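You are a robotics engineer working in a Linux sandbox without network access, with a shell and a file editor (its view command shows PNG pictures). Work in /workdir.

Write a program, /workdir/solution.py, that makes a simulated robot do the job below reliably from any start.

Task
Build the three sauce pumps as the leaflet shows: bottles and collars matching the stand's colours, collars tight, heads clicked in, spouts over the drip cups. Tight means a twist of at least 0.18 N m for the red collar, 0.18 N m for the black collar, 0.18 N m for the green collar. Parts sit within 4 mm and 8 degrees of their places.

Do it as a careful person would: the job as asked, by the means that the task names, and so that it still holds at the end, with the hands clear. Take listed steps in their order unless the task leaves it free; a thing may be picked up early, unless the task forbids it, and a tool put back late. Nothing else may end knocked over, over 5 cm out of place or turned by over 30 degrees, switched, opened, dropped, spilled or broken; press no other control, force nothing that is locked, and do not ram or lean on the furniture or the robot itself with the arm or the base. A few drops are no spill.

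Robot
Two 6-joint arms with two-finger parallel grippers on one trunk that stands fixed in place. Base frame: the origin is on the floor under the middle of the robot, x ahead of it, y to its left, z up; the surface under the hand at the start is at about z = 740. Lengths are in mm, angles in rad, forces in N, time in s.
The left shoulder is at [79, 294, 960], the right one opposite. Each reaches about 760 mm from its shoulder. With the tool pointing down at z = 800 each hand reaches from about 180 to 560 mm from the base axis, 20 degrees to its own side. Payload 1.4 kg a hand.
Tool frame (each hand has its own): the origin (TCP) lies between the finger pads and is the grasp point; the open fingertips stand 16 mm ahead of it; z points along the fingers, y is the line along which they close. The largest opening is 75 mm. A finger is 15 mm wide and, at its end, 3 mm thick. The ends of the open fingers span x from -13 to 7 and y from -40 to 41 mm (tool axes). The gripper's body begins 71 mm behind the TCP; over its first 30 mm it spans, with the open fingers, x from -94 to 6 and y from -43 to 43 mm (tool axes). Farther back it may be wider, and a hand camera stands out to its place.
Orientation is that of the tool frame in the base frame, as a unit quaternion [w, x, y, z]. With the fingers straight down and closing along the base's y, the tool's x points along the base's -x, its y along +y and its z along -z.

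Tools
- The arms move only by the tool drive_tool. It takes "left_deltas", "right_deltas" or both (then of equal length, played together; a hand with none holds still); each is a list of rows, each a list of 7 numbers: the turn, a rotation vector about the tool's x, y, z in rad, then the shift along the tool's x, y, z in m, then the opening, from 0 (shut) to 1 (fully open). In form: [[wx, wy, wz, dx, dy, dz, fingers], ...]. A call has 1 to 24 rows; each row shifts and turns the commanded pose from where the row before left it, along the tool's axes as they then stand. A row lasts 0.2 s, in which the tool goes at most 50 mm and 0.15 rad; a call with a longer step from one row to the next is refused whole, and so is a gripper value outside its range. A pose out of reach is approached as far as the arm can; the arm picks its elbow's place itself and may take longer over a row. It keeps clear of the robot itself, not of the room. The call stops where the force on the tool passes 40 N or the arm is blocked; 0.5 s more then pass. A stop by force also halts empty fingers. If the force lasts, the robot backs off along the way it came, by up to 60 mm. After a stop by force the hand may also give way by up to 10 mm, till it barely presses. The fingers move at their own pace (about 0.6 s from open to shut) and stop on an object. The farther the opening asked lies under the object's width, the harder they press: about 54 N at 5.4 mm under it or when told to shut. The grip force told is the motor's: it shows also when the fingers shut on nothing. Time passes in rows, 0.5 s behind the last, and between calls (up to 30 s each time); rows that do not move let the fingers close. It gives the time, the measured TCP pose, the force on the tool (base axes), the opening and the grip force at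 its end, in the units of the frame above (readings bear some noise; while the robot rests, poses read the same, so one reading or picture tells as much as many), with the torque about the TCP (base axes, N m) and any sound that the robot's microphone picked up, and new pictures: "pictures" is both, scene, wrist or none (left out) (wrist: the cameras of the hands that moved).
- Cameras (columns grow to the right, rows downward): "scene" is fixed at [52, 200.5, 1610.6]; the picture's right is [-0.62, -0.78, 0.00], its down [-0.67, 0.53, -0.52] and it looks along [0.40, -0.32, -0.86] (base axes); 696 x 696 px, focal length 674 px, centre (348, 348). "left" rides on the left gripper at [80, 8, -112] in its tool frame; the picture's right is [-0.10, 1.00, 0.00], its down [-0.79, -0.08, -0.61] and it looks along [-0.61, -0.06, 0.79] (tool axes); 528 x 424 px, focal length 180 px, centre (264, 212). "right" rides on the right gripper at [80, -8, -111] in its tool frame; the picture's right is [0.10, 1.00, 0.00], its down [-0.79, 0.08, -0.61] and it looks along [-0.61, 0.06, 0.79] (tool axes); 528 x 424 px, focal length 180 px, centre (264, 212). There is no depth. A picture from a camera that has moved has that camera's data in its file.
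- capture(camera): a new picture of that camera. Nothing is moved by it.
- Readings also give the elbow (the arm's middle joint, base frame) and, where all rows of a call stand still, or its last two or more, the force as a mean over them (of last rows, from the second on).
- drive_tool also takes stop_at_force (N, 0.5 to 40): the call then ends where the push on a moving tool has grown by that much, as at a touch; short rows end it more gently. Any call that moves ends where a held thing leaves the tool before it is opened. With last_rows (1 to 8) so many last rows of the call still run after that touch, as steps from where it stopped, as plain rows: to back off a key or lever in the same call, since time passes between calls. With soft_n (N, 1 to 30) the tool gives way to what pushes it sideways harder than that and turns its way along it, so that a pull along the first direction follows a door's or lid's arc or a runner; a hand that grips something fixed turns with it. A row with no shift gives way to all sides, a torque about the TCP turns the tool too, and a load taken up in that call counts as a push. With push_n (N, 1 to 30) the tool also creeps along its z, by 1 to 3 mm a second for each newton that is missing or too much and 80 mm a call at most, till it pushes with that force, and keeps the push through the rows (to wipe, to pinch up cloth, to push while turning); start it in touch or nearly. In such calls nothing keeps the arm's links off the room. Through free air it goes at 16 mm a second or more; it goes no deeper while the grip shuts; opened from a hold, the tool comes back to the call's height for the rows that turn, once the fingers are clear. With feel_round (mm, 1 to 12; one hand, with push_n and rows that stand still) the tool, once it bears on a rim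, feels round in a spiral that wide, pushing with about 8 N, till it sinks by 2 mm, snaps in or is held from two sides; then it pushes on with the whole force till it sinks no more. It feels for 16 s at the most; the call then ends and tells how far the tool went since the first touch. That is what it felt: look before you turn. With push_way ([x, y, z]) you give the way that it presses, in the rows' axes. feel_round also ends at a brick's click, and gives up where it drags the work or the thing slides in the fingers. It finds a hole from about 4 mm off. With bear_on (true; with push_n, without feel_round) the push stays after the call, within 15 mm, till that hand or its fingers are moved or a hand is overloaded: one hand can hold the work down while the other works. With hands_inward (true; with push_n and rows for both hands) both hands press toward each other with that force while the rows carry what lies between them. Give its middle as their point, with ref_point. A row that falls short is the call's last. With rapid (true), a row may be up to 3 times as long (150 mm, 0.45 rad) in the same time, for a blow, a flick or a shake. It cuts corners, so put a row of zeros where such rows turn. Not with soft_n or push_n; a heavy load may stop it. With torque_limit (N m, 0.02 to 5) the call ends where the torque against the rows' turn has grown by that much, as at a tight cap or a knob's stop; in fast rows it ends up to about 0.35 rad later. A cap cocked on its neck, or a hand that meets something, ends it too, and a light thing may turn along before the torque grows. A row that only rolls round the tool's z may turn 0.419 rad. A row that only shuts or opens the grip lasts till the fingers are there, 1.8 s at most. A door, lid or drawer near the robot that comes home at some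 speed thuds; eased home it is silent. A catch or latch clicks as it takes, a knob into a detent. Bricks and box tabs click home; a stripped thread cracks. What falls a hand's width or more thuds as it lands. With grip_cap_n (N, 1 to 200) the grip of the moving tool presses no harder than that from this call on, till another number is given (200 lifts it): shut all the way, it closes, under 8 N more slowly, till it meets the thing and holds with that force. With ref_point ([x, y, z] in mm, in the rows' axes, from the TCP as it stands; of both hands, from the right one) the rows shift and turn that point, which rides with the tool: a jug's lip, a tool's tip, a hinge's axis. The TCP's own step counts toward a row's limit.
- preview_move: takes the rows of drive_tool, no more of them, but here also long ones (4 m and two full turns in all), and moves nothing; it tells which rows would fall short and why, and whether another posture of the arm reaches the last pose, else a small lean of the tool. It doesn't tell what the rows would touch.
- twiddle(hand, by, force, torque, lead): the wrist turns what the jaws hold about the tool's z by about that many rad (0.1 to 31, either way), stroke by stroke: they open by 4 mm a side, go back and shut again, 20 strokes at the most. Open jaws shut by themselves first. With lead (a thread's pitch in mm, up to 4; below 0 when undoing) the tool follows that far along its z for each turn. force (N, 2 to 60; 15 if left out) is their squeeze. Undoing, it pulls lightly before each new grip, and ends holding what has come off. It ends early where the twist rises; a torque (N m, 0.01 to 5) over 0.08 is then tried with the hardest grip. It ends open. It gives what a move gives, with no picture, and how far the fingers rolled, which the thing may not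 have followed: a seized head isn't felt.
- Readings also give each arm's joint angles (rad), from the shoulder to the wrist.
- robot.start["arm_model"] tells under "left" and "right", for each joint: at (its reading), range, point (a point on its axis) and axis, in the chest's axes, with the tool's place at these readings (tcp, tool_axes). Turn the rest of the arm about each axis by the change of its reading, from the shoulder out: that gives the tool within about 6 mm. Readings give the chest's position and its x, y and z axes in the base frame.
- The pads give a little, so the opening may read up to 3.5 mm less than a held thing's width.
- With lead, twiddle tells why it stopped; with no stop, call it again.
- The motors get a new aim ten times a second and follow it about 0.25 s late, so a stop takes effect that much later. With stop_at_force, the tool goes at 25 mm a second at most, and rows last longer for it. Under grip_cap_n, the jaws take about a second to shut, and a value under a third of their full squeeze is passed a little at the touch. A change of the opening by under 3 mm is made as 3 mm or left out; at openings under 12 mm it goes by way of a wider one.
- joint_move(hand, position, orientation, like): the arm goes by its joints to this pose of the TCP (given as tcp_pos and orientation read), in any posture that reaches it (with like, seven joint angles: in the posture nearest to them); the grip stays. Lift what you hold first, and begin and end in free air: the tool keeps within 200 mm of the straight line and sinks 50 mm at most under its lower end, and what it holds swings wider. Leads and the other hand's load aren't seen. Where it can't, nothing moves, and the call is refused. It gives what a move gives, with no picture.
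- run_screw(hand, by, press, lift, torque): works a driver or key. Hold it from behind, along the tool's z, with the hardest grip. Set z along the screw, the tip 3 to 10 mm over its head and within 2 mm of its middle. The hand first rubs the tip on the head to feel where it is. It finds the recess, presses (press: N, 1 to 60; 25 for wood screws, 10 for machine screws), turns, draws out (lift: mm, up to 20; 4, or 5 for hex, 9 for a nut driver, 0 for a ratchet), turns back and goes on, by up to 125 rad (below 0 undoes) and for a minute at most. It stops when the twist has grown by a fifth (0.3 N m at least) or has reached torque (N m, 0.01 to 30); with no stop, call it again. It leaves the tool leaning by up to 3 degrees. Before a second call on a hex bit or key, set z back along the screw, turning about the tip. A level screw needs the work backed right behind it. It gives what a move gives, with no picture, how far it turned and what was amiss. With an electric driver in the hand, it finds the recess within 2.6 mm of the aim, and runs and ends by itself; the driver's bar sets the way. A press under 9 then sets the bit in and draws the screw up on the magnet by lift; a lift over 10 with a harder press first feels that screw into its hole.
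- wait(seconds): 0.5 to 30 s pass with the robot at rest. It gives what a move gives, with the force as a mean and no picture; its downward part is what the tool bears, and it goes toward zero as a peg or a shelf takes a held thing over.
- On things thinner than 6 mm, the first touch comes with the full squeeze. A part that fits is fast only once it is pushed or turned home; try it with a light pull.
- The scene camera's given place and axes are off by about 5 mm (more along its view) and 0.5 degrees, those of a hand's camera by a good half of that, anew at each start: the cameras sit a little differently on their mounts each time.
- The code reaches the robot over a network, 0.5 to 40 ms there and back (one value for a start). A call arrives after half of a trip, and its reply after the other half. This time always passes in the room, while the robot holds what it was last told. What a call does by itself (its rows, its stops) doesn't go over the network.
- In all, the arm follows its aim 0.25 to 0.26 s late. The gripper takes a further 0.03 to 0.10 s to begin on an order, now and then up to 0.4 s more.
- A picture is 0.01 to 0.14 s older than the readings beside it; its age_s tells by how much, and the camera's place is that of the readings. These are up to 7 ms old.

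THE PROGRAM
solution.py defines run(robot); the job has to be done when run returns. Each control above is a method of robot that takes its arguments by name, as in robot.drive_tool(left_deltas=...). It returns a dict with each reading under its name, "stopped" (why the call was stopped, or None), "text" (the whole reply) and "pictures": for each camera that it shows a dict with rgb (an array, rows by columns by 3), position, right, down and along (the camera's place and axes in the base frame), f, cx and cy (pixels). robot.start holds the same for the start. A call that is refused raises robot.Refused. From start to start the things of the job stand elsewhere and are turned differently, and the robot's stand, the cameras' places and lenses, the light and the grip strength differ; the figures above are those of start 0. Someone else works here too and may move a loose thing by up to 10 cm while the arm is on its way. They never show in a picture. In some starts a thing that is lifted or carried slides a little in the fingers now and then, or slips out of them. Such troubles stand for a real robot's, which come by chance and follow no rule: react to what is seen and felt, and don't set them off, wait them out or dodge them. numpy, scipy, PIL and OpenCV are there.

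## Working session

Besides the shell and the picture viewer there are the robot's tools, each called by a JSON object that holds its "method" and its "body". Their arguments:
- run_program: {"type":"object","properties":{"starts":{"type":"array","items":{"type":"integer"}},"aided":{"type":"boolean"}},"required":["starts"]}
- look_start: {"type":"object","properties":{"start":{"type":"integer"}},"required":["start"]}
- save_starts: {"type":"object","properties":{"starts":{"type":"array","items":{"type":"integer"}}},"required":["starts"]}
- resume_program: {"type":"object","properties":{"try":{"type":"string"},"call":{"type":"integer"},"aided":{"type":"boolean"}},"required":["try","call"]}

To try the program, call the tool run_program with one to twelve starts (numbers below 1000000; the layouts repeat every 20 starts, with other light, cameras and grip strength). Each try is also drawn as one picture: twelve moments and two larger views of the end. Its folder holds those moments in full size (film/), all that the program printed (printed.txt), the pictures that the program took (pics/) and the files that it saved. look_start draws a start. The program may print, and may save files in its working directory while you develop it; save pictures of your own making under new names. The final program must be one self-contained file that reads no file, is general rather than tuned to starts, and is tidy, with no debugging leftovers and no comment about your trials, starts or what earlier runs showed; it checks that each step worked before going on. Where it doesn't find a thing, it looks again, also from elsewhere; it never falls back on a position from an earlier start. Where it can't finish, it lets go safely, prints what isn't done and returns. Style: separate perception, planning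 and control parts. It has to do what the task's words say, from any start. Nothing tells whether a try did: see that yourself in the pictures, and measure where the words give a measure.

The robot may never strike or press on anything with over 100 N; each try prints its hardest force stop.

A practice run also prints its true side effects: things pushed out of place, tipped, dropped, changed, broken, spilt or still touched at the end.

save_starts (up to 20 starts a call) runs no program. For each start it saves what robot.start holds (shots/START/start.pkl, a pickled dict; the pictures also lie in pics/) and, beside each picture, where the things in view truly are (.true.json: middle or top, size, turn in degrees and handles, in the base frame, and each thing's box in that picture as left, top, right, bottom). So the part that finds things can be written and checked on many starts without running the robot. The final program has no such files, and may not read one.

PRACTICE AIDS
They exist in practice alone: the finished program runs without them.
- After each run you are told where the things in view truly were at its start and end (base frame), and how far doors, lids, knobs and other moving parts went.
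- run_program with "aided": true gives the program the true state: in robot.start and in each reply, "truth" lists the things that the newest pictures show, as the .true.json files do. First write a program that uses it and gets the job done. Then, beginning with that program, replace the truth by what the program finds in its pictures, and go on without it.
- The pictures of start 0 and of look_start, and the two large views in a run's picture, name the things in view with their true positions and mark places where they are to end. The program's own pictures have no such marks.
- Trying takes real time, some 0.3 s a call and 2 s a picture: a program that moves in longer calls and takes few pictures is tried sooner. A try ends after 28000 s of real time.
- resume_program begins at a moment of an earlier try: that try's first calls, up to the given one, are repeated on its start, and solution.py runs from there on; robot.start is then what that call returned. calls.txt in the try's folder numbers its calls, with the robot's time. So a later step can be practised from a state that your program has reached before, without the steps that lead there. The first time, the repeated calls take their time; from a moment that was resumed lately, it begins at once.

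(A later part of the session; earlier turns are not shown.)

```bash
cd /workdir; cat dev/log.sh; cat dev/sum.sh; cat src/dbg.py 2>/dev/null || cat dev/dbg.py; for d in runs/042_start*; do echo $d; grep -a -E "ENTERED .* of 3.0|sits\? drip" $d/out.txt | cut -c1-260 | head -12; done
```

```text
#!/bin/bash
# log.sh RUN_START first last [pattern]
sed -E 's/^\[ *([0-9]+) +[0-9]+s cpu *[0-9]+\]/\1/; s/ +/ /g; s/\[ /[/g; s/ \]/]/g' /workdir/runs/$1/out.txt | awk -v a=$2 -v b=$3 '$1>=a && $1<=b' | grep -E "${4:-.}" | cut -c1-${5:-170}
#!/bin/bash
# sum.sh RUN [pattern]
for d in /workdir/runs/$1_start*; do echo "== $(basename $d) $(tail -1 $d/out.txt | cut -c1-22) $(tail -3 $d/printed.txt | tr '\n' ' ' | cut -c1-150)"; grep -E "${2:-SETBACK|BOARD|EARLY|missing .|NOT LOC|Traceback|struck}" $d/out.txt | sed -E 's/^\[ *([0-9]+) +[0-9]+s cpu *[0-9]+\]/\1/; s/ +/ /g' | cut -c1-${3:-130}; grep -E "heard: .*(thud|crack)|stopped" $d/replies.txt | sed -E 's/(left|right) joints allow[^]]*\]//; s/push_way[^]]*\]//' | cut -c1-170; done
"debug helpers for runs"
import pickle,time,os,sys,json
import numpy as np, cv2
np.set_printoptions(precision=1,suppress=True,linewidth=220)
STATE=dict(out=None,calls=0,time=0,n=0)
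def P(*a):
    if STATE['out'] is None: STATE['out']=open('out.txt','a')
    print(f"[{STATE['calls']:4d} {STATE['time']:5.0f}s cpu{time.process_time():4.0f}]",*[round(float(x),2) if isinstance(x,(float,np.floating)) else x for x in a],file=STATE['out'],flush=True)
class Counting:
    def __init__(s,robot): s._r=robot; s.last=robot.start; s.truths=[(0,robot.start['truth'])] if robot.start.get('truth') else []; STATE['robot']=s
    def __getattr__(s,k):
        v=getattr(s._r,k)
        if not callable(v) or k=='Refused': return v
        def f(**kw):
            STATE['calls']+=1; r=v(**kw); STATE['time']=r.get('time',STATE['time'])
            if k=='capture' and r.get('truth'): s.truths=s.truths[-25:]+[(STATE['calls'],r['truth'])]
            if k!='capture':
                s.last=r
                with open('replies.txt','a') as o: print(STATE['calls'],k,{a:b for a,b in kw.items() if 'deltas' not in a},'|',' '.join(l for l in r['text'].split('\n') if not l.startswith(('left_','right_','chest','time'))),file=o)
            return r
        return f
def snap(view,bodies,scene,tag,centre=None,half=70,sc=4):
    from dv import draw,around
    os.makedirs('dbg',exist_ok=True); STATE['n']+=1
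    box=around(view,centre,half) if centre is not None else None
    im=draw(view,bodies,scene,sc=sc if box else 1.2,box=box,gamma=.75,r=14)
    cv2.putText(im,f"{STATE['calls']} {tag}",(4,16),0,.5,(255,255,0),1,cv2.LINE_AA)
    cv2.imwrite(f"dbg/{STATE['calls']:04d}_{STATE['n']:03d}_{tag.replace(' ','_')}.jpg",im[...,::-1])
D6=np.repeat([57.3,1],3)
def start_number():
    import re; m=re.search(r'start(\d+)',os.getcwd()); return int(m.group(1)) if m else 0
def describe(h):
    t=h.tool; return f"{h.arm.name[0]}({t[0,3]:.0f},{t[1,3]:.0f},{t[2,3]:.0f} w{h.width:.0f} tilt{np.degrees(np.arccos(-t[2,2])):.0f})"
def tell_truth(p):
    R=STATE.get('robot')
    if R is None or not R.truths: return ''
    from dv import board0
    B=board0(start_number()); T=[(c,t) for c,L in R.truths for t in L if p.kind.name.split()[-1] in t['name'] and p.kind.colour in t['name']]
    last=[x for x in T if x[0]==R.truths[-1][0] and np.linalg.norm(x[1]['centre']-B-p.middle)<25]
    c,t=min(last or T[::-1],key=lambda x:np.linalg.norm(x[1]['centre']-B-p.middle),default=(0,None))
    return '' if t is None else f"| true-est {np.array(t['centre'])-B-p.middle} tilt {t['tilt']} (est {np.degrees(np.arccos(np.clip(p.pose[2,2],-1,1))):.0f}) yaw {t.get('yaw')} age {STATE['calls']-c}"
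def kinds():
    import b_models as m
    return {str(k):k for k in m.KIT}
def checkpoint(job,task):
    import b_models as m
    K=kinds()
    class Pk(pickle.Pickler):
        def persistent_id(s,o):
            if isinstance(o,m.Kind): return ('k',str(o))
            if isinstance(o,m.Shape):
                for n,k in K.items():
                    if k.shape is o: return ('s',n)
                for n,k in enumerate([*m.GRIPPER.fingers,m.GRIPPER.palm,m.GRIPPER.camera]):
                    if k is o: return ('g',n)
            if isinstance(o,Counting): return ('r','')
    job.control.reply={k:v for k,v in job.control.reply.items() if k!='pictures'}
    os.makedirs('cp',exist_ok=True)
    import gzip
    with gzip.open(f"cp/{STATE['calls']}.pkl",'wb',compresslevel=1) as f: Pk(f).dump((job,STATE['calls']))
def restore(path,R=None):
    import b_models as m, gzip
    K=kinds()
    class U(pickle.Unpickler):
        def persistent_load(s,i): return R if i[0]=='r' else K[i[1]] if i[0]=='k' else K[i[1]].shape if i[0]=='s' else [*m.GRIPPER.fingers,m.GRIPPER.palm,m.GRIPPER.camera][i[1]]
    job,STATE['calls']=U(gzip.open(path,'rb')).load(); return job
runs/042_start0
[ 151   281s cpu  64]   ENTERED 4.49 of 3.0 from [-0.73  0.15  3.4 ] | true-est [-0.43  2.06  8.99] tilt 2 (est 1) yaw -30.0 age 2
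[ 157   285s cpu  64]   sits? drip cup [ 0.69 -0.41  0.  ] 119.98 36 0.83 free 0.91 [-5.58  4.16  0.   -1.28 -1.67 -0.26] | true-est [0.31 0.41 0.5 ] tilt 0 (est 0) yaw -31.0 age 0
[ 179   314s cpu  65]   ENTERED 2.19 of 3.0 from [ 0.39 -0.16  4.37] | true-est [-0.19  0.43  6.7 ] tilt 0 (est 0) yaw 105.0 age 2
[ 185   318s cpu  66]   sits? drip cup [0.19 0.04 0.  ] 132.18 36 0.82 free 0.89 [ 0.12  6.48  0.02 -2.26  0.11 -2.28] | true-est [-0.19 -0.04  0.5 ] tilt 0 (est 0) yaw 105.0 age 0
[ 203   335s cpu  67]   ENTERED 2.56 of 3.0 from [ 0.97 -0.43  5.27] | true-est [0.13 2.05 9.06] tilt 0 (est 1) yaw 162.0 age 2
[ 209   339s cpu  67]   sits? drip cup [0.27 0.48 0.  ] 131.57 36 0.83 free 0.87 [-1.99  4.89  0.01 -1.53 -0.56 -0.29] | true-est [-0.27 -0.48  0.5 ] tilt 0 (est 0) yaw 162.0 age 0
[ 998  1393s cpu 154]   sits? drip cup [ 0.15 -0.14  0.  ] 131.57 131 0.63 free 0.67 [ 1.41  1.81  0.   -0.68  0.55 -0.4 ] | true-est [-0.15  0.14  0.5 ] tilt 0 (est 0) yaw 162.0 age 0
[ 998  1393s cpu 154]   sits? drip cup [ 0.25 -0.09  0.  ] 132.19 123 0.61 free 0.67 [-0.25  1.59  0.01 -0.51 -0.06 -0.57] | true-est [-0.25  0.09  0.5 ] tilt 0 (est 0) yaw 105.0 age 0
[ 998  1393s cpu 154]   sits? drip cup [ 0.66 -0.27  0.  ] 119.98 107 0.67 free 0.73 [-0.58  1.97  0.   -0.62 -0.18 -0.28] | true-est [0.34 0.27 0.5 ] tilt 0 (est 0) yaw -31.0 age 0
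runs/042_start10
[  70   132s cpu  36]   ENTERED 5.73 of 3.0 from [0.06 0.25 4.7 ] | true-est [-0.28 -1.42 14.23] tilt 2 (est 0) yaw 4.0 age 2
[  76   136s cpu  36]   sits? drip cup [ 0.73 -0.15  0.  ] -119.91 36 0.94 free 0.94 [-0.02 -0.86 -0.    0.28 -0.02 -0.07] | true-est [-0.73  0.15  0.5 ] tilt 0 (est 0) yaw 4.0 age 0
[  96   160s cpu  37]   ENTERED 3.84 of 3.0 from [-0.05  0.4   6.38] | true-est [-1.81  0.57 12.34] tilt 3 (est 1) yaw -66.0 age 2
[ 102   164s cpu  38]   sits? drip cup [ 0.13 -0.27  0.  ] 120.21 77 0.76 free 0.8 [-0.63  0.24  0.   -0.07 -0.13 -1.14] | true-est [-0.13  0.27  0.5 ] tilt 0 (est 0) yaw -66.0 age 0
[ 121   185s cpu  39]   ENTERED 1.38 of 3.0 from [-0.55 -0.11  5.82] | true-est [0.35 0.19 8.88] tilt 0 (est 0) yaw 122.0 age 2
[ 127   190s cpu  39]   sits? drip cup [-0.39  0.12  0.  ] -11.72 76 0.65 free 0.71 [ 1.02 -0.68 -0.    0.11  0.38  0.16] | true-est [-0.61 -0.12  0.5 ] tilt 0 (est 0) yaw 122.0 age 0
[1317  1609s cpu 200]   sits? drip cup [0.62 0.02 0.  ] -119.91 116 0.73 free 0.76 [-0.48 -0.56 -0.    0.2  -0.15  0.01] | true-est [ 2.38 -3.02  0.5 ] tilt 0 (est 0) yaw 3.0 age 0
[1317  1609s cpu 200]   sits? drip cup [ 0.16 -0.41  0.  ] 120.21 123 0.76 free 0.8 [-1.32 -0.64 -0.    0.22 -0.43 -0.02] | true-est [ 3.84 -3.59  0.5 ] tilt 0 (est 0) yaw -67.0 age 0
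[1317  1609s cpu 200]   sits? drip cup [-0.2  -0.36  0.  ] -11.72 133 0.79 free 0.82 [-0.35  0.26 -0.   -0.05 -0.1  -0.75] | true-est [ 4.2  -3.64  0.5 ] tilt 0 (est 0) yaw 121.0 age 0
runs/042_start11
[  95   152s cpu  38]   ENTERED 2.3 of 3.0 from [-0.2  -1.02  4.73] | true-est [-0.49  1.42  8.8 ] tilt 1 (est 1) yaw -89.0 age 2
[ 101   156s cpu  38]   sits? drip cup [ 0.24 -0.12  0.  ] 131.64 55 0.82 free 0.87 [ 0.1   2.45 -0.   -0.84  0.12 -1.77] | true-est [-0.24  0.12  0.5 ] tilt 0 (est 0) yaw -89.0 age 0
[ 123   184s cpu  39]   ENTERED 3.1 of 3.0 from [0.54 0.47 2.54] | true-est [-2.22 -1.1   5.61] tilt 0 (est 2) yaw 150.0 age 2
[ 129   189s cpu  40]   sits? drip cup [-0.06  0.56  0.  ] -155.95 54 0.8 free 0.88 [ 8.18 -2.05 -0.04  0.62  2.55 -1.48] | true-est [0.06 0.44 0.5 ] tilt 0 (est 0) yaw 150.0 age 0
[ 151   222s cpu  41]   ENTERED 1.15 of 3.0 from [ 0.27 -0.43  6.32] | true-est [-1.96  0.87  6.65] tilt 2 (est 0) yaw -18.0 age 2
[ 157   227s cpu  41]   sits? drip cup [-0.06  0.18  0.  ] 143.98 46 0.67 free 0.87 [-0.74  1.31  0.01 -0.92  0.07 -1.4 ] | true-est [ 0.06 -0.18  0.5 ] tilt 0 (est 0) yaw -18.0 age 0
[ 341   480s cpu 203]   sits? drip cup [-0.56 -0.73  0.  ] 143.98 48 0.82 free 0.88 [ 0.36 -2.51 -0.    0.56 -0.01  0.9 ] | true-est [0.56 0.73 0.5 ] tilt 0 (est 0) yaw -18.0 age 0
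[ 341   480s cpu 203]   sits? drip cup [-0.15  0.12  0.  ] 131.64 43 0.83 free 0.87 [ 1.61 -0.64  0.   -0.32  0.5   2.07] | true-est [ 0.15 -0.12  0.5 ] tilt 0 (est 0) yaw -89.0 age 0
[ 341   480s cpu 203]   sits? drip cup [-1.02  0.39  0.  ] -155.95 45 0.78 free 0.83 [ 1.81  0.9  -0.01 -0.51  0.57  0.96] | true-est [1.02 0.61 0.5 ] tilt 0 (est 0) yaw 150.0 age 0
runs/042_start13
[ 111   191s cpu  39]   ENTERED 1.24 of 3.0 from [0.05 0.34 5.22] | true-est [ 1.23 -0.02  6.74] tilt 3 (est 0) yaw -81.0 age 2
[ 117   196s cpu  40]   sits? drip cup [-0.05  0.    0.  ] -11.87 79 0.66 free 0.71 [ 0.49 -0.1  -0.    0.04  0.15  0.09] | true-est [ 0.05 -0.    0.5 ] tilt 0 (est 0) yaw -81.0 age 0
[ 135   216s cpu  41]   ENTERED 2.31 of 3.0 from [-0.75  0.02  3.62] | true-est [-1.66  0.63  7.82] tilt 1 (est 1) yaw -120.0 age 2
[ 141   220s cpu  41]   sits? drip cup [0.57 0.04 0.  ] 131.73 73 0.76 free 0.78 [ 0.07 -0.4  -0.    0.11  0.05 -0.45] | true-est [-0.57 -0.04  0.5 ] tilt 0 (est 0) yaw -120.0 age 0
[ 162   248s cpu  43]   ENTERED 2.33 of 3.0 from [-0.11 -0.06  4.31] | true-est [-1.74  1.99  8.83] tilt 5 (est 1) yaw 84.0 age 2
[ 168   252s cpu  43]   sits? drip cup [ 0.15 -0.11  0.  ] 132.59 71 0.7 free 0.74 [ 1.24  1.35 -0.   -0.43  0.42 -0.46] | true-est [-0.15  0.11  0.5 ] tilt 0 (est 0) yaw 85.0 age 0
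[1020  1270s cpu 118]   sits? drip cup [-0.62 -0.51  0.  ] 132.59 68 0.6 free 0.68 [ 0.31  1.01 -0.   -0.42 -0.32  0.6 ] | true-est [1.62 0.51 0.5 ] tilt 0 (est 0) yaw 85.0 age 0
[1020  1270s cpu 118]   sits? drip cup [ 0.46 -0.07  0.  ] 131.73 118 0.61 free 0.68 [ 0.89  2.01  0.   -0.66  0.32 -0.23] | true-est [0.54 0.07 0.5 ] tilt 0 (est 0) yaw -120.0 age 0
[1020  1270s cpu 119]   sits? drip cup [ 0.01 -0.24  0.  ] -11.87 122 0.71 free 0.75 [ 0.24  1.9  -0.   -0.65  0.08 -0.21] | true-est [-0.01  0.24  0.5 ] tilt 0 (est 0) yaw -81.0 age 0
runs/042_start15
[  70   133s cpu  34]   ENTERED 3.79 of 3.0 from [-0.45  0.36  4.88] | true-est [ 0.25 -0.28  9.29] tilt 0 (est 0) yaw -21.0 age 2
[  76   137s cpu  34]   sits? drip cup [ 0.25 -0.01  0.  ] -0.01 82 0.59 free 0.75 [ 1.78 -0.21  0.    0.54  0.76 -1.52] | true-est [-0.25  0.01  0.5 ] tilt 0 (est 0) yaw -21.0 age 0
[  95   158s cpu  35]   ENTERED 2.19 of 3.0 from [-0.44 -0.3   5.34] | true-est [-0.27  1.59  7.69] tilt 0 (est 1) yaw 14.0 age 2
[ 101   162s cpu  36]   sits? drip cup [ 0.48 -0.07  0.  ] 131.96 73 0.66 free 0.71 [ 1.04  1.62  0.   -0.43  0.26 -0.23] | true-est [-0.48  0.07  0.5 ] tilt 0 (est 0) yaw 15.0 age 0
[ 123   192s cpu  37]   ENTERED 2.54 of 3.0 from [-0.19  0.55  5.09] | true-est [-0.85 -0.13  9.04] tilt 2 (est 1) yaw -151.0 age 2
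[ 129   197s cpu  37]   sits? drip cup [ 0.61 -0.17  0.  ] -143.7 40 0.88 free 0.92 [ 1.38  0.11 -0.   -0.23  0.33 -1.04] | true-est [-0.61  0.17  0.5 ] tilt 0 (est 0) yaw -150.0 age 0
[1040  1313s cpu 118]   sits? drip cup [-0.03 -0.04  0.  ] -0.01 121 0.7 free 0.73 [ 0.02  0.73 -0.   -0.19  0.03 -0.47] | true-est [ 0.03 -3.96  0.5 ] tilt 0 (est 0) yaw -21.0 age 0
[1040  1313s cpu 118]   sits? drip cup [ 0.19 -0.04  0.  ] 131.96 133 0.67 free 0.71 [ 0.48 -1.28 -0.    0.52  0.18 -0.58] | true-est [ 0.81 -3.96  0.5 ] tilt 0 (est 0) yaw 14.0 age 0
[1040  1313s cpu 118]   sits? drip cup [ 0.23 -0.53  0.  ] -143.7 117 0.63 free 0.67 [ 0.2   1.02 -0.   -0.4   0.01 -0.1 ] | true-est [ 1.77 -3.47  0.5 ] tilt 0 (est 0) yaw -151.0 age 0
runs/042_start16
[  75   132s cpu  33]   ENTERED 0.33 of 3.0 from [-0.3   0.9   3.58] | true-est [1.63 0.57 4.83] tilt 3 (est 0) yaw 75.0 age 1
[  81   136s cpu  33]   sits? drip cup [ 1.13 -0.34  0.  ] -0.08 67 0.47 free 0.79 [ 3.66 -7.16  0.    1.53  1.14  0.92] | true-est [-1.13  0.34  2.5 ] tilt 6 (est 0) yaw 71.0 age 0
[  85   143s cpu  34]   sits? drip cup [ 0.07 -0.44  0.  ] -0.31 81 0.5 free 0.72 [ 3.93 -5.35  0.    1.7   1.33  1.69] | true-est [-0.07  0.44  2.5 ] tilt 6 (est 0) yaw 71.0 age 0
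[ 120   218s cpu  79]   ENTERED 6.7 of 3.0 from [0.53 0.92 5.28] | true-est [-1.4   0.45 18.2 ] tilt 8 (est 0) yaw 72.0 age 3
[ 126   222s cpu  79]   sits? drip cup [-1.01  0.64  0.  ] -0.01 76 0.58 free 0.72 [ 6.25 12.09  0.02 -3.8   1.27  4.04] | true-est [-0.99  0.36  2.5 ] tilt 8 (est 0) yaw 72.0 age 0
[ 145   242s cpu  80]   ENTERED 2.18 of 3.0 from [-0.77  0.34  4.28] | true-est [0.05 0.6  6.68] tilt 1 (est 0) yaw -31.0 age 2
[ 151   246s cpu  80]   sits? drip cup [0.02 0.7  0.  ] -0.36 63 0.6 free 0.66 [ 0.5  -1.2  -0.02  0.61  0.22 -0.37] | true-est [-0.02  0.3   0.5 ] tilt 0 (est 0) yaw -30.0 age 0
[ 171   269s cpu  81]   ENTERED 2.7 of 3.0 from [-0.14 -0.6   4.37] | true-est [-0.44  1.27  7.2 ] tilt 0 (est 0) yaw 76.0 age 2
[ 177   273s cpu  82]   sits? drip cup [ 0.19 -0.01  0.  ] 131.95 43 0.85 free 0.91 [-5.85  1.31 -0.04 -0.34 -1.77  0.45] | true-est [-0.19  0.01  0.5 ] tilt 0 (est 0) yaw 76.0 age 0
[1044  1261s cpu 145]   sits? drip cup [-0.04 -0.13  0.  ] 131.95 128 0.75 free 0.79 [-1.76 -1.23  0.01  0.44 -0.6  -0.24] | true-est [0.04 0.13 0.5 ] tilt 0 (est 0) yaw 76.0 age 0
[1044  1261s cpu 145]   sits? drip cup [-0.08  0.57  0.  ] -0.36 112 0.83 free 0.88 [-3.86 -0.84  0.    0.18 -1.17  0.12] | true-est [0.08 0.43 0.5 ] tilt 0 (est 0) yaw -31.0 age 0
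[1044  1261s cpu 145]   sits? drip cup [ 0.28 -0.22  0.  ] -0.01 108 0.7 free 0.81 [ 1.69  4.99 -0.01 -1.52  0.53  1.73] | true-est [-0.28  1.22  2.5 ] tilt 7 (est 0) yaw 71.0 age 0
runs/042_start17
[  67   124s cpu  36]   ENTERED 1.18 of 3.0 from [-0.5   0.26  4.67] | true-est [-1.1   0.85  8.68] tilt 1 (est 1) yaw 162.0 age 1
[  73   128s cpu  37]   sits? drip cup [ 0.31 -0.14  0.  ] 132.34 36 0.92 free 0.95 [ 1.04  1.54  0.   -0.46  0.24 -1.53] | true-est [-0.31  0.14  0.5 ] tilt 0 (est 0) yaw 162.0 age 0
[  99   155s cpu  38]   ENTERED 1.22 of 3.0 from [ 0.3  -1.2   4.67] | true-est [-0.27  0.56  8.72] tilt 1 (est 1) yaw 64.0 age 1
[ 105   159s cpu  38]   sits? drip cup [-0.02  0.02  0.  ] 132.11 36 0.94 free 0.95 [-1.62  1.84  0.   -0.61 -0.45 -0.82] | true-est [ 0.02 -0.02  0.5 ] tilt 0 (est 0) yaw 64.0 age 0
[ 125   187s cpu  40]   ENTERED 0.44 of 3.0 from [0.01 0.17 4.91] | true-est [-0.25 -0.1   7.94] tilt 1 (est 0) yaw 39.0 age 1
[ 131   191s cpu  40]   sits? drip cup [0.04 0.16 0.  ] 143.98 40 0.91 free 0.93 [-0.58 -0.51  0.    0.06 -0.13 -0.5 ] | true-est [-0.04 -0.16  0.5 ] tilt 0 (est 0) yaw 39.0 age 0
[1125  1546s cpu 218]   sits? drip cup [0.33 0.08 0.  ] 132.34 132 0.72 free 0.76 [-0.3   0.23 -0.    0.02 -0.06 -0.51] | true-est [ 1.67 -2.08  0.5 ] tilt 0 (est 0) yaw 161.0 age 0
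[1125  1546s cpu 218]   sits? drip cup [-0.06 -0.    0.  ] 132.11 125 0.72 free 0.75 [ 0.54  0.51 -0.   -0.16  0.18 -0.2 ] | true-est [ 3.06 -3.    0.5 ] tilt 0 (est 0) yaw 63.0 age 0
[1125  1546s cpu 218]   sits? drip cup [-0.18 -0.13  0.  ] 143.98 140 0.74 free 0.78 [ 1.05  0.76  0.   -0.19  0.37 -0.03] | true-est [ 3.18 -2.87  0.5 ] tilt 0 (est 0) yaw 39.0 age 0
runs/042_start18
[ 146   229s cpu  58]   ENTERED 3.43 of 3.0 from [0.99 0.52 5.52] | true-est [ 1.48  1.14 10.93] tilt 1 (est 1) yaw 45.0 age 2
[ 152   233s cpu  58]   sits? drip cup [0.16 0.05 0.  ] 119.9 77 0.74 free 0.8 [-0.14  0.97 -0.01 -0.33  0.09 -1.59] | true-est [-0.16 -0.05  0.5 ] tilt 0 (est 0) yaw 45.0 age 0
[ 172   257s cpu  59]   ENTERED 1.95 of 3.0 from [ 0.39 -0.95  6.23] | true-est [ 1.08 -0.25  8.45] tilt 1 (est 0) yaw 139.0 age 2
[ 178   261s cpu  60]   sits? drip cup [0.2  0.03 0.  ] 0.22 75 0.53 free 0.69 [ 0.55 -1.49 -0.01  0.96  0.32 -0.84] | true-est [-0.2  -0.03  0.5 ] tilt 0 (est 0) yaw 139.0 age 0
[ 198   283s cpu  61]   ENTERED 2.48 of 3.0 from [-0.21  0.39  4.49] | true-est [-3.43  2.05  9.98] tilt 0 (est 2) yaw 6.0 age 2
[ 204   287s cpu  61]   sits? drip cup [0.34 0.28 0.  ] 131.62 70 0.78 free 0.87 [ 0.91  2.29 -0.   -0.59  0.25 -1.07] | true-est [-0.34 -0.28  0.5 ] tilt 0 (est 0) yaw 4.0 age 0
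[1254  1636s cpu 201]   sits? drip cup [0.08 0.04 0.  ] 0.22 129 0.66 free 0.72 [ 0.12  0.41  0.   -0.08  0.13 -1.12] | true-est [-0.08 -0.04  0.5 ] tilt 0 (est 0) yaw 139.0 age 0
[1254  1636s cpu 201]   sits? drip cup [0.07 0.3  0.  ] 131.62 97 0.68 free 0.71 [ 0.22  0.14 -0.    0.03  0.18 -0.87] | true-est [-0.07  0.7   0.5 ] tilt 0 (est 0) yaw 4.0 age 0
[1254  1636s cpu 201]   sits? drip cup [-0.   -0.11  0.  ] 119.9 122 0.73 free 0.75 [-0.42  0.43  0.   -0.11 -0.12 -0.63] | true-est [0.   0.11 0.5 ] tilt 0 (est 0) yaw 45.0 age 0
runs/042_start2
[  69   129s cpu  32]   ENTERED -1.77 of 3.0 from [0.52 0.23 4.82] | true-est [ 0.46 -1.58  0.73] tilt 8 (est 0) yaw -105.0 age 1
[  75   133s cpu  33]   sits? drip cup [-0.01 -0.96  0.  ] 120.06 74 0.57 free 0.77 [-10.92   3.6   -0.04  -0.93  -3.67   2.94] | true-est [ 0.01 -1.04  3.5 ] tilt 9 (est 0) yaw -105.0 age 0
[  80   145s cpu  33]   sits? drip cup [ 0.87 -1.31  0.  ] 120.59 92 0.4 free 0.66 [-8.12  0.39 -0.01 -0.61 -2.52  2.58] | true-est [-0.87 -0.69  3.5 ] tilt 9 (est 0) yaw -105.0 age 0
[ 112   215s cpu  84]   ENTERED 2.45 of 3.0 from [ 0.13 -0.66  5.58] | true-est [-1.61  0.45 12.95] tilt 2 (est 0) yaw -124.0 age 2
[ 118   219s cpu  84]   sits? drip cup [-0.01  0.35  0.  ] 0.16 81 0.57 free 0.61 [ 1.03  0.22 -0.    0.02  0.41 -0.18] | true-est [ 0.01 -0.35  0.5 ] tilt 0 (est 0) yaw -122.0 age 0
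[ 139   240s cpu  85]   ENTERED 2.86 of 3.0 from [0.04 0.4  4.86] | true-est [-1.75  1.77  8.36] tilt 6 (est 2) yaw 27.0 age 2
[ 145   244s cpu  86]   sits? drip cup [0.29 0.37 0.  ] 131.61 73 0.78 free 0.79 [ 0.52 -1.11 -0.    0.3   0.15  0.1 ] | true-est [-0.29 -0.37  0.5 ] tilt 0 (est 0) yaw 25.0 age 0
[ 165   271s cpu  87]   ENTERED 3.14 of 3.0 from [-0.27  0.66  5.41] | true-est [0.28 0.56 8.64] tilt 2 (est 0) yaw 28.0 age 2
[ 171   275s cpu  87]   sits? drip cup [-0.41 -0.14  0.  ] 132.23 76 0.63 free 0.69 [ 1.26 -0.78 -0.03  0.19  0.41 -0.08] | true-est [-0.59  0.14  0.5 ] tilt 0 (est 0) yaw 30.0 age 0
[1009  1230s cpu 158]   sits? drip cup [-0.42 -0.43  0.  ] 132.23 130 0.67 free 0.7 [ 0.12  2.9  -0.   -1.1  -0.12  0.78] | true-est [0.42 0.43 0.5 ] tilt 0 (est 0) yaw 30.0 age 0
[1009  1230s cpu 158]   sits? drip cup [0.48 0.45 0.  ] 131.61 114 0.65 free 0.69 [ 0.17  0.64  0.   -0.23  0.05  0.05] | true-est [-0.48 -0.45  0.5 ] tilt 0 (est 0) yaw 26.0 age 0
[1009  1230s cpu 158]   sits? drip cup [ 0.11 -0.11  0.  ] 0.16 69 0.68 free 0.71 [-0.74  2.2  -0.   -0.68 -0.05  1.11] | true-est [-0.11  0.11  0.5 ] tilt 0 (est 0) yaw -121.0 age 0
runs/042_start3
[ 242   334s cpu  59]   ENTERED 2.15 of 3.0 from [-1.06 -0.17  4.92] | true-est [-68.06  -0.96   7.65] tilt 1 (est 1) yaw 7.0 age 2
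[ 248   339s cpu  60]   sits? drip cup [ 0.19 -0.03  0.  ] 132.06 45 0.78 free 0.88 [-5.81  5.04 -0.01 -1.52 -1.76 -0.2 ] | true-est [-66.19  -1.97   0.5 ] tilt 0 (est 0) yaw 8.0 age 0
[ 269   367s cpu  61]   ENTERED 4.47 of 3.0 from [-0.39  0.03  5.04] | true-est [-56.47  -3.82   9.98] tilt 1 (est 2) yaw 83.0 age 2
[ 275   371s cpu  61]   sits? drip cup [0.9  0.07 0.  ] -143.79 56 0.84 free 0.89 [ 2.41  3.59 -0.01 -1.07  0.85 -1.44] | true-est [-54.9   -3.07   0.5 ] tilt 0 (est 0) yaw 83.0 age 0
[ 295   388s cpu  62]   ENTERED -1.52 of 3.0 from [ 0.22 -0.24  4.83] | true-est [-44.06  -4.46   3.98] tilt 2 (est 0) yaw 171.0 age 1
[ 301   392s cpu  62]   sits? drip cup [0.93 0.72 0.  ] -132.08 47 0.81 free 0.87 [ 2.27  0.05  0.   -0.16  0.59 -0.97] | true-est [-43.93  -3.72   0.5 ] tilt 0 (est 0) yaw 172.0 age 0
[1238  1572s cpu 205]   sits? drip cup [0.34 0.32 0.  ] -143.79 83 0.65 free 0.67 [ 0.89  0.85  0.   -0.34  0.32  0.32] | true-est [ 1.66 -3.32  0.5 ] tilt 0 (est 0) yaw 91.0 age 0
[1238  1572s cpu 205]   sits? drip cup [-0.07  0.45  0.  ] 132.06 109 0.68 free 0.71 [ 1.04  0.31  0.   -0.25  0.4   0.36] | true-est [ 1.07 -3.45  0.5 ] tilt 0 (est 0) yaw 15.0 age 0
[1238  1572s cpu 205]   sits? drip cup [0.1  0.31 0.  ] -132.08 67 0.79 free 0.83 [-0.81  0.06  0.    0.02 -0.3  -0.31] | true-est [ 1.9  -3.31  0.5 ] tilt 0 (est 0) yaw 179.0 age 0
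runs/042_start4
[  99   164s cpu  42]   ENTERED 4.6 of 3.0 from [ 0.42 -0.9   4.15] | true-est [ 0.03  2.78 10.11] tilt 1 (est 1) yaw 12.0 age 2
[ 105   169s cpu  42]   sits? drip cup [ 0.34 -0.17  0.  ] 119.91 36 0.9 free 0.95 [ 3.35  0.73  0.   -0.23  0.92 -1.18] | true-est [-0.34  0.17  0.5 ] tilt 0 (est 0) yaw 13.0 age 0
[ 124   192s cpu  43]   ENTERED 1.12 of 3.0 from [-0.23  0.09  6.56] | true-est [ 0.27 -0.04  8.62] tilt 1 (est 0) yaw -77.0 age 2
[ 130   197s cpu  44]   sits? drip cup [0.22 0.03 0.  ] 132.09 36 0.87 free 0.94 [-2.45  5.28  0.01 -1.76 -0.64 -1.48] | true-est [-0.22 -0.03  0.5 ] tilt 0 (est 0) yaw -77.0 age 0
[ 156   231s cpu  45]   ENTERED 3.21 of 3.0 from [ 0.82 -0.11  3.84] | true-est [-0.68 -0.33  8.71] tilt 1 (est 1) yaw 12.0 age 2
[ 162   236s cpu  46]   sits? drip cup [0.43 0.14 0.  ] -155.76 64 0.73 free 0.75 [ 1.71 -2.5   0.01  0.9   0.59 -0.58] | true-est [-0.43 -0.14  0.5 ] tilt 0 (est 0) yaw 12.0 age 0
[1066  1310s cpu 121]   sits? drip cup [ 0.22 -0.02  0.  ] -155.76 108 0.65 free 0.69 [-1.43  0.01  0.    0.03 -0.45 -0.33] | true-est [-0.22  0.02  0.5 ] tilt 0 (est 0) yaw 11.0 age 0
[1066  1310s cpu 121]   sits? drip cup [0.16 0.1  0.  ] 132.09 120 0.79 free 0.84 [ 0.27 -1.19  0.    0.41  0.1  -0.59] | true-est [-0.16 -0.1   0.5 ] tilt 0 (est 0) yaw -77.0 age 0
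[1066  1310s cpu 121]   sits? drip cup [0.1  0.02 0.  ] 119.91 107 0.8 free 0.82 [-0.69  0.11  0.   -0.02 -0.26 -0.47] | true-est [-0.1  -0.02  0.5 ] tilt 0 (est 0) yaw 13.0 age 0
runs/042_start8
[ 143   217s cpu  48]   ENTERED 0.46 of 3.0 from [0.24 0.33 4.57] | true-est [4.2  0.27 4.96] tilt 4 (est 0) yaw 113.0 age 1
[ 149   221s cpu  49]   sits? drip cup [ 0.46 -0.23  0.  ] -12.01 79 0.35 free 0.64 [-0.1  -7.85  0.01  2.53 -0.12  2.57] | true-est [ 1.54 -0.77  2.5 ] tilt 7 (est 0) yaw 113.0 age 0
[ 154   230s cpu  49]   sits? drip cup [ 0.7  -0.51  0.  ] -12.11 79 0.33 free 0.65 [-1.14 -7.54 -0.01  2.36 -0.34  2.28] | true-est [ 1.3  -0.49  2.5 ] tilt 7 (est 0) yaw 113.0 age 0
[ 187   301s cpu  93]   ENTERED 3.32 of 3.0 from [ 0.41 -0.51  4.94] | true-est [-0.45  0.09 10.82] tilt 8 (est 0) yaw 108.0 age 2
[ 193   305s cpu  93]   sits? drip cup [-1.09 -0.02  0.  ] 0.34 83 0.6 free 0.64 [ 0.23 10.79 -0.01 -2.38  0.04  2.92] | true-est [0.09 0.02 2.5 ] tilt 8 (est 0) yaw 107.0 age 0
[ 211   324s cpu  94]   ENTERED 1.9 of 3.0 from [-0.74 -0.2   5.43] | true-est [2.71 0.73 7.4 ] tilt 1 (est 0) yaw -18.0 age 2
[ 217   329s cpu  94]   sits? drip cup [0.1  0.04 0.  ] 0.2 79 0.59 free 0.64 [ 0.46 -0.68 -0.    0.51  0.29 -0.46] | true-est [-0.1  -0.04  0.5 ] tilt 0 (est 0) yaw -17.0 age 0
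[ 237   348s cpu  95]   ENTERED 0.95 of 3.0 from [-0.15 -0.23  4.59] | true-est [0.01 0.78 6.45] tilt 0 (est 0) yaw 15.0 age 1
[ 243   352s cpu  96]   sits? drip cup [0.12 0.02 0.  ] 132.14 69 0.77 free 0.78 [-0.07  1.36 -0.   -0.41  0.04 -0.59] | true-est [-0.12 -0.02  0.5 ] tilt 0 (est 0) yaw 15.0 age 0
[1160  1622s cpu 242]   sits? drip cup [0.18 0.1  0.  ] 132.14 126 0.67 free 0.68 [ 0.54  0.62 -0.   -0.16  0.16 -0.49] | true-est [-0.18 -0.1   0.5 ] tilt 0 (est 0) yaw 14.0 age 0
[1160  1622s cpu 242]   sits? drip cup [0.13 0.01 0.  ] 0.2 131 0.68 free 0.71 [ 0.51  0.19  0.   -0.07  0.19 -0.25] | true-est [-0.13 -0.01  0.5 ] tilt 0 (est 0) yaw -17.0 age 0
[1160  1622s cpu 242]   sits? drip cup [0.55 0.17 0.  ] 0.34 131 0.59 free 0.74 [-1.95  6.42  0.01 -1.95 -0.57  1.91] | true-est [-0.55 -0.17  2.5 ] tilt 6 (est 0) yaw 108.0 age 0
```

```bash
cd /workdir; cat src/j_control.py; cat src/i_plans.py
```

```text
from i_plans import *

# ======================================================================================================================
# Control
# ======================================================================================================================

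LIGHT_PUSH, SINK_PER_ROW = 3.0, 1.9


class Setback(Exception):
    """A step did not come off; the job looks again, about the place if one is given, and tries anew."""

    def __init__(self, reason, place=None):
        super().__init__(reason)
        self.place = place


def reading_pose(reply, name):
    w, x, y, z = reply[f"{name}_orientation"]
    return frame(Rotation.from_quat([x, y, z, w]).as_matrix(), reply[f"{name}_tcp_pos"])


class Controller:
    """Drives the arms to poses on the board and keeps the world's record of them up to date."""

    def __init__(self, robot, world):
        self.robot, self.world = robot, world
        self.fingers = {arm: min(1.0, robot.start[f"{arm.name}_opening"] / MAX_OPENING) for arm in world.arms}
        self.reply = self._note(robot.start)
        for arm in world.arms:
            arm.mount = inverse(reading_pose(robot.start, arm.name)) @ picture_pose(robot.start["pictures"][arm.name])

    def _note(self, reply):
        for arm in self.world.arms:
            arm.q = arm.chain.sharpen(np.delete(reply[f"{arm.name}_joint angles"], 2), reply[f"{arm.name}_tcp_pos"])
            arm.opening = reply[f"{arm.name}_opening"]
            if arm.held:
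                arm.held.pose = arm.tool @ arm.in_hand
        return reply

    def picture(self, camera):
        return self.robot.capture(camera=camera)["pictures"][camera]

    def force(self, arm):
        return np.array(self.reply.get(f"{arm.name}_mean force") or self.reply[f"{arm.name}_wrist_force"])

    def twist(self, arm):
        return self.reply[f"{arm.name}_wrist_torque"][2]

    def _listen(self, arm):
        """A head that the hand works on snaps as it goes home, and pops as it comes out again."""
        sounds = re.findall(r"snap|click|pop", self.reply["text"].partition("heard")[2])
        heads = [part for part in self.world.parts if part.kind is HEAD and part.station]
        if sounds and heads:
            min(heads, key=lambda head: norm(head.pose[:3, 3] - arm.tool[:3, 3])).fast = sounds[-1] != "pop"

    @staticmethod
    def check_reach(arm, steps):
        """Refuses rows that would stretch the arm out, since it cannot be steered there."""
        poses = itertools.accumulate(frame(rot(steps[:, :3]), steps[:, 3:]), np.matmul, initial=arm.chain.forward(arm.q))
        bend = arm.chain.inverse(np.array(list(poses)))[0][:, 2] - ELBOW_SET
        if bend.min() < min(bend[0] - 0.02, LEAST_BEND - 0.06):
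            raise Setback("out of reach")

    def drive(self, arm, steps, **options):
        """Plays rows of turn and shift, in rad and mm."""
        self.check_reach(arm, np.asarray(steps))
        rows = [[*map(float, step[:3]), *map(float, step[3:] / 1000), self.fingers[arm]] for step in np.asarray(steps)]
        for first in range(0, len(rows), 24):
            try:
                reply = self.robot.drive_tool(**{f"{arm.name}_deltas": rows[first:first + 24]}, **options)
            except self.robot.Refused as refusal:
                raise Setback(str(refusal)) from refusal
            self.reply = self._note(reply)
            self._listen(arm)
            self._check_hold(arm)
            if reply["stopped"]:
                raise Setback(reply["stopped"], arm.tool[:3, 3])
            if "would meet" in reply["text"]:
                raise Setback("the robot is in its own way")

    def _check_hold(self, arm):
        part = arm.held
        if part and arm.opening < 2.5:
            self.world.parts.remove(part)
            arm.held = None
            raise Setback(f"the {part.kind} has left the hand", part.middle)
        if part and arm.opening < arm.held_width - 4:
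            arm.held_width = arm.opening
            raise Setback(f"the {part.kind} has shifted in the hand")

    def rest(self, arm, rows=2, **options):
        self.drive(arm, np.zeros((rows, 6)), **options)

    def set_fingers(self, arm, width, **options):
        self.fingers[arm] = float(np.clip(width / MAX_OPENING, 0, 1))
        self.rest(arm, 1, **options)

    def shut(self, arm, force):
        self.set_fingers(arm, 0, grip_cap_n=force)
        self.rest(arm)

    def release(self, arm, width):
        arm.held = None
        self.set_fingers(arm, width)
        self.rest(arm)

    @staticmethod
    def steps_along(arm, postures, pace, gentle=True):
        """Rows that lead through closely spaced postures at a pace in mm a row, starting and ending gently."""
        poses = arm.chain.forward(postures)
        small = pose_step(poses[:-1], poses[1:])
        length = np.r_[0, np.cumsum(np.maximum(norm(small[:, 3:]), min(pace, 40) / 0.12 * norm(small[:, :3])))] + 1e-9
        marks = [0.0]
        while marks[-1] < length[-1]:
            room = min(marks[-1], length[-1] - marks[-1])
            marks.append(marks[-1] + (min(pace, 8 + 0.7 * room) if gentle else pace))
        marks = np.array(marks) * length[-1] / marks[-1]
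        poses = arm.chain.forward(np.stack([np.interp(marks, length, column) for column in postures.T], -1))
        local = inverse(poses[:-1]) @ poses[1:]
        return np.c_[rotvec(local[:, :3, :3]), local[:, :3, 3]]

    def follow(self, arm, path, pace):
        """Goes through free air along straight ways between postures."""
        fine = np.vstack([np.linspace(a, b, 40) for a, b in zip([arm.q, *path[1:]], path[1:])])
        self.drive(arm, self.steps_along(arm, fine, pace))
        if joint_way(arm.q, path[-1]) > 14:
            self.drive(arm, self.steps_along(arm, np.linspace(arm.q, path[-1], 10), pace))

    def go(self, arm, posture):
        """Takes the arm to a posture by a free way, with the other arm out of it."""
        if posture is not HOME:
            self.park(self.world.other(arm))
        legs = plan_path(Space.of(self.world, arm), posture)
        if not legs:
            raise Setback("no free way")
        for path, pace in legs:
            self.follow(arm, path, pace)

    def park(self, arm):
        if joint_way(arm.q, HOME) > 60:
            self.go(arm, HOME)

    def glide(self, arm, goal, pace=15.0, **options):
        """Moves the tool straight to a pose."""
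        if arm.model.solve(goal)[1] < -0.03:
            raise Setback("out of reach")
        start, end = arm.chain.forward(np.array([arm.q, arm.readings_for(goal)]))
        postures = arm.chain.inverse(blend(start, end, np.linspace(0, 1, 12)))[0]
        self.drive(arm, self.steps_along(arm, postures, pace, pace > 8), **options)

    def settle(self, arm, goal, tolerance=1.0, tries=3):
        """Glides to a pose in free air, and on till the readings agree with it."""
        for _ in range(tries):
            way, turn = gap_between(arm.tool, goal)
            if way < tolerance and turn < tolerance * 0.6 * DEG:
                return
            self.glide(arm, goal)

    @staticmethod
    def downward(arm, force):
        """The options of a call that pushes straight down."""
        return {"push_n": force, "push_way": [float(v) for v in -arm.tool[2, :3]]}

    def press(self, arm, force, rows):
        self.rest(arm, rows, **self.downward(arm, force))

    def sink(self, arm, distance):
        """Lowers the tool with a light push till it has gone that far or is held up; gives how far it went."""
        start, gone = arm.tool[2, 3], 0.0
        while gone < distance - 1.5:
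            rows = int(np.clip((distance - gone) / SINK_PER_ROW + 0.5, 2, 12))
            self.press(arm, LIGHT_PUSH, rows)
            before, gone = gone, start - arm.tool[2, 3]
            P('  sink', rows, gone - before, self.force(arm))  #dbg
            if gone - before < 0.4 * SINK_PER_ROW * rows:
                break
        return gone

    def swing(self, arm, centre, angle, rise=0.0):
        """Turns the tool about the vertical through a point, and lets it rise or sink meanwhile."""
        shares = np.linspace(0, 1, int(abs(angle) / 0.1) + 3)[1:]
        poses = [shift(t * rise * EZ) @ turned(arm.tool, rot(t * angle * EZ), centre) for t in shares]
        self.drive(arm, self.steps_along(arm, np.array([arm.q, *map(arm.readings_for, poses)]), 40, False))
from h_grasps import *

# ======================================================================================================================
# Planning: where parts go in the pumps, and the strokes that turn them there
# ======================================================================================================================


def spout_headings(world, head, colour):
    """Headings from which the spout can be swung over its cup without meeting another pump."""
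    others = [part for part in world.parts if part.station not in (None, colour)]
    headings = [SPOUT_HEADING]
    for way in (1, -1):
        for angle in SPOUT_HEADING + way * np.arange(1, 14) * 10 * DEG:
            pose = upright(world.spot("head", colour, FITTINGS["head"].seat), angle)
            if clearances(apply(pose, head.skin), others, 10).min() < 8:
                break
            headings.append(angle)
    return np.array(headings)


def berths_in_pump(world, part, colour):
    name = part.kind.name
    fitting = FITTINGS[name]
    headings = spout_headings(world, part, colour) if part.kind is HEAD else [SPOUT_HEADING]
    return [Berth(upright(world.spot(name, colour, fitting.seat + drop), angle),
                  lift=max(fitting.mouth + 12 - fitting.seat - drop, 25), guided=True,
                  cost=2.4 * (drop - fitting.drops[0]) / (fitting.drops[-1] + 1) + 0.4 * abs(angle - SPOUT_HEADING))
            for drop in fitting.drops for angle in headings]


def plumb(pose, point):
    """The pose stood upright about a point in its own frame."""
    return turned(pose, rot_between(pose[:3, 2], EZ), apply(pose, point))


def tool_over(arm, tip, target):
    """The tool's pose at which the held part stands plumb with its tip at the target."""
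    pose = plumb(arm.held.pose, tip)
    if arm.held.kind.turns == 4:
        pose = turned(pose, rot(-wrap(heading(pose[:3, 0]), np.pi / 2) * EZ), apply(pose, tip))
    return shift(target - apply(pose, tip)) @ pose @ inverse(arm.in_hand)


def plan_sighting(world, arm, sample_view, stack, mouth):
    """A pose beside the mouth from which the hand's camera sees the most of it past the held part; None without any."""
    tools = np.array([tool_over(arm, np.zeros(3), point) for point in circle_points(mouth + 12 * EZ, EZ, 28, 8)[0]])
    q, room = arm.model.solve(tools)
    free = (room > 0.02) & (Space.of(world, arm).clearance(q, 8) > 5)

    def shown(tool):
        view = copy.copy(sample_view)
        view.pose = tool @ arm.mount
        return len(Edges(view, stack[:1], stack + [Body(arm.held.shape, tool @ arm.in_hand)]))

    return max(tools[free], key=shown, default=None)


class Hunch:
    """Where a mouth may truly lie from where it seems to be. It is least sure along the line of sight."""

    STEP = 0.2

    def __init__(self, sight, play):
        self.sight, self.play = unit(sight), play
        self.along, aside = np.mgrid[-30:31, -30:31] * self.STEP
        self.offsets = np.stack([aside, self.along, 0 * aside], -1) @ axes_from(EZ, sight).T
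        self.odds = (1 + ((self.along / 1.3) ** 2 + (aside / 0.5) ** 2) / 3) ** -2.5
        self.drifts = []

    def aim(self):
        """The offset to start from, given that the tip drifts aside as it is lowered."""
        chance = ndimage.gaussian_filter(self.odds, np.hypot(0.4, self.play / 2) / self.STEP, mode="constant")
        return self.offsets.reshape(-1, 3)[chance.argmax()] - sum(self.drifts) / (len(self.drifts) + 0.8)

    def rule_out(self, start, offset):
        """Takes in that the tip, lowered from one offset from the mouth, has met the rim at another."""
        self.drifts.append((offset - start) * (1, 1, 0))
        self.odds *= 0.1 + 0.9 * ramp(norm((self.offsets - offset)[..., :2]), self.play - 0.3, self.play + 0.5)

    def feel_depth(self, offset):
        """Takes in the height at which the tip seems to be while it lies on the rim."""
        along = offset[2] * norm(self.sight[:2]) / min(self.sight[2], -0.1)
        P('  depth says', along)  #dbg
        self.odds *= (1 + ((self.along - along) * self.sight[2] / 0.55) ** 2 / 3) ** -1.5


@dataclass
class Stroke:
    """A grip about a seated part's axis, given for an axis through the origin, and the angle that it can swing by."""
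    arm: ArmState
    grip: np.ndarray
    hand_way: np.ndarray
    opening: float
    angle: float


def plan_towing(world, way):
    """A hold on a free peg or socket, by which the board can be slid along a way; None without any."""
    bodies, options = world.bodies(), []
    pins = [(np.array([x, y, z]), width) for x, z, width in ((SOCKET_X, 17, 18.4), (PEG_X, 10, 8.6)) for y in HOLDER_YS]
    for arm, (pin, width) in itertools.product(world.arms, pins):
        if clearances(pin[None], world.loose(), 20)[0] > 15:
            azimuths, tilts = np.mgrid[-180:180:15, 0:21:10].reshape(2, -1) * DEG
            tools = tool_pose(pin, azimuths, tilts) @ shift((-PAD_X, 0, -10))
            costs = sum(posture_cost(arm, shift(offset) @ tools)[0] for offset in (0 * EZ, 50 * EZ, way))
            costs += sum(crowding(hand_clearances(shift(rise * EZ) @ tools, width + 12, bodies, ridges_of(bodies)))
                         for rise in (0, 20, 50))
            costs += tilts + 2 * np.abs(np.cross(tools[:, :3, 1], unit(way))[:, 2]) + 8 / width + abs(pin[1] + 255) / 200
            tool = tools[costs.argmin()]
            options.append((costs.min(), Hold(arm, None, tool, None, width, pin, tool[:3, 1], 50 * EZ, None, width + 12)))
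    cost, hold = min(options, key=lambda option: option[0], default=(NO_WAY, None))
    return hold if cost < NO_WAY else None


def plan_stroke(world, part, centre, width, wanted):
    """The grip at the centre that turns a part best by the wanted angle about the vertical; None without any."""
    step, opening, options = 5 * DEG, width + 2 * FINGER_ROOM, []
    bodies = world.bodies([part])
    ridges = ridges_of(bodies)
    for arm, tilt, depth in itertools.product(world.arms, np.arange(0, 71, 10) * DEG, (6, 10)):
        azimuths = heading(centre - arm.root) + np.copysign(step, wanted) * np.arange(-26, 27)
        grips = tool_pose(np.zeros(3), azimuths, tilt) @ shift((-PAD_X, 0, -depth))
        tools = shift(centre) @ grips
        cost, q = posture_cost(arm, tools)
        usable = np.flatnonzero(cost < NO_WAY)
        if not len(usable):
            continue
        room = hand_clearances(tools[usable], opening, bodies, ridges)
        cost[usable] += crowding(room - 1) + crowding(link_clearances(arm, q[usable], bodies, 15) - 6)
        for first in np.flatnonzero(cost < NO_WAY):
            worst = np.maximum.accumulate(cost[first:first + 1 + int(min(abs(wanted), 2.6) / step + 0.99)])
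            angles = np.minimum(step * np.arange(len(worst)), abs(wanted))
            total = worst + 0.5 * np.maximum((abs(wanted) + 0.01) / (angles + 0.01), 1 + 2 * (angles < abs(wanted)))
            options.append((total.min() + 0.5 * tilt + 6 * max(tilt - 45 * DEG, 0) + 0.03 * depth, arm, grips[first], angles[total.argmin()]))
    for cost, arm, grip, angle in sorted(options, key=lambda option: option[0]):
        if cost >= NO_WAY:
            break
        for way in 50 * unit([EZ - grip[:3, 2], EZ, -grip[:3, 2]]):
            tools = shift(centre + np.linspace(0, 1, 7)[:, None] * way) @ grip
            shut = part.distance(hand_points(tools[:1], width + 2)[0], 3).min()
            room = hand_clearances(tools, opening, bodies + [part], ridges_of(bodies + [part])).min()
            if shut > 0 and room > 1.6 and posture_cost(arm, tools)[0].max() < NO_WAY:
                return Stroke(arm, grip, way, opening, np.copysign(angle, wanted))
    return None
```

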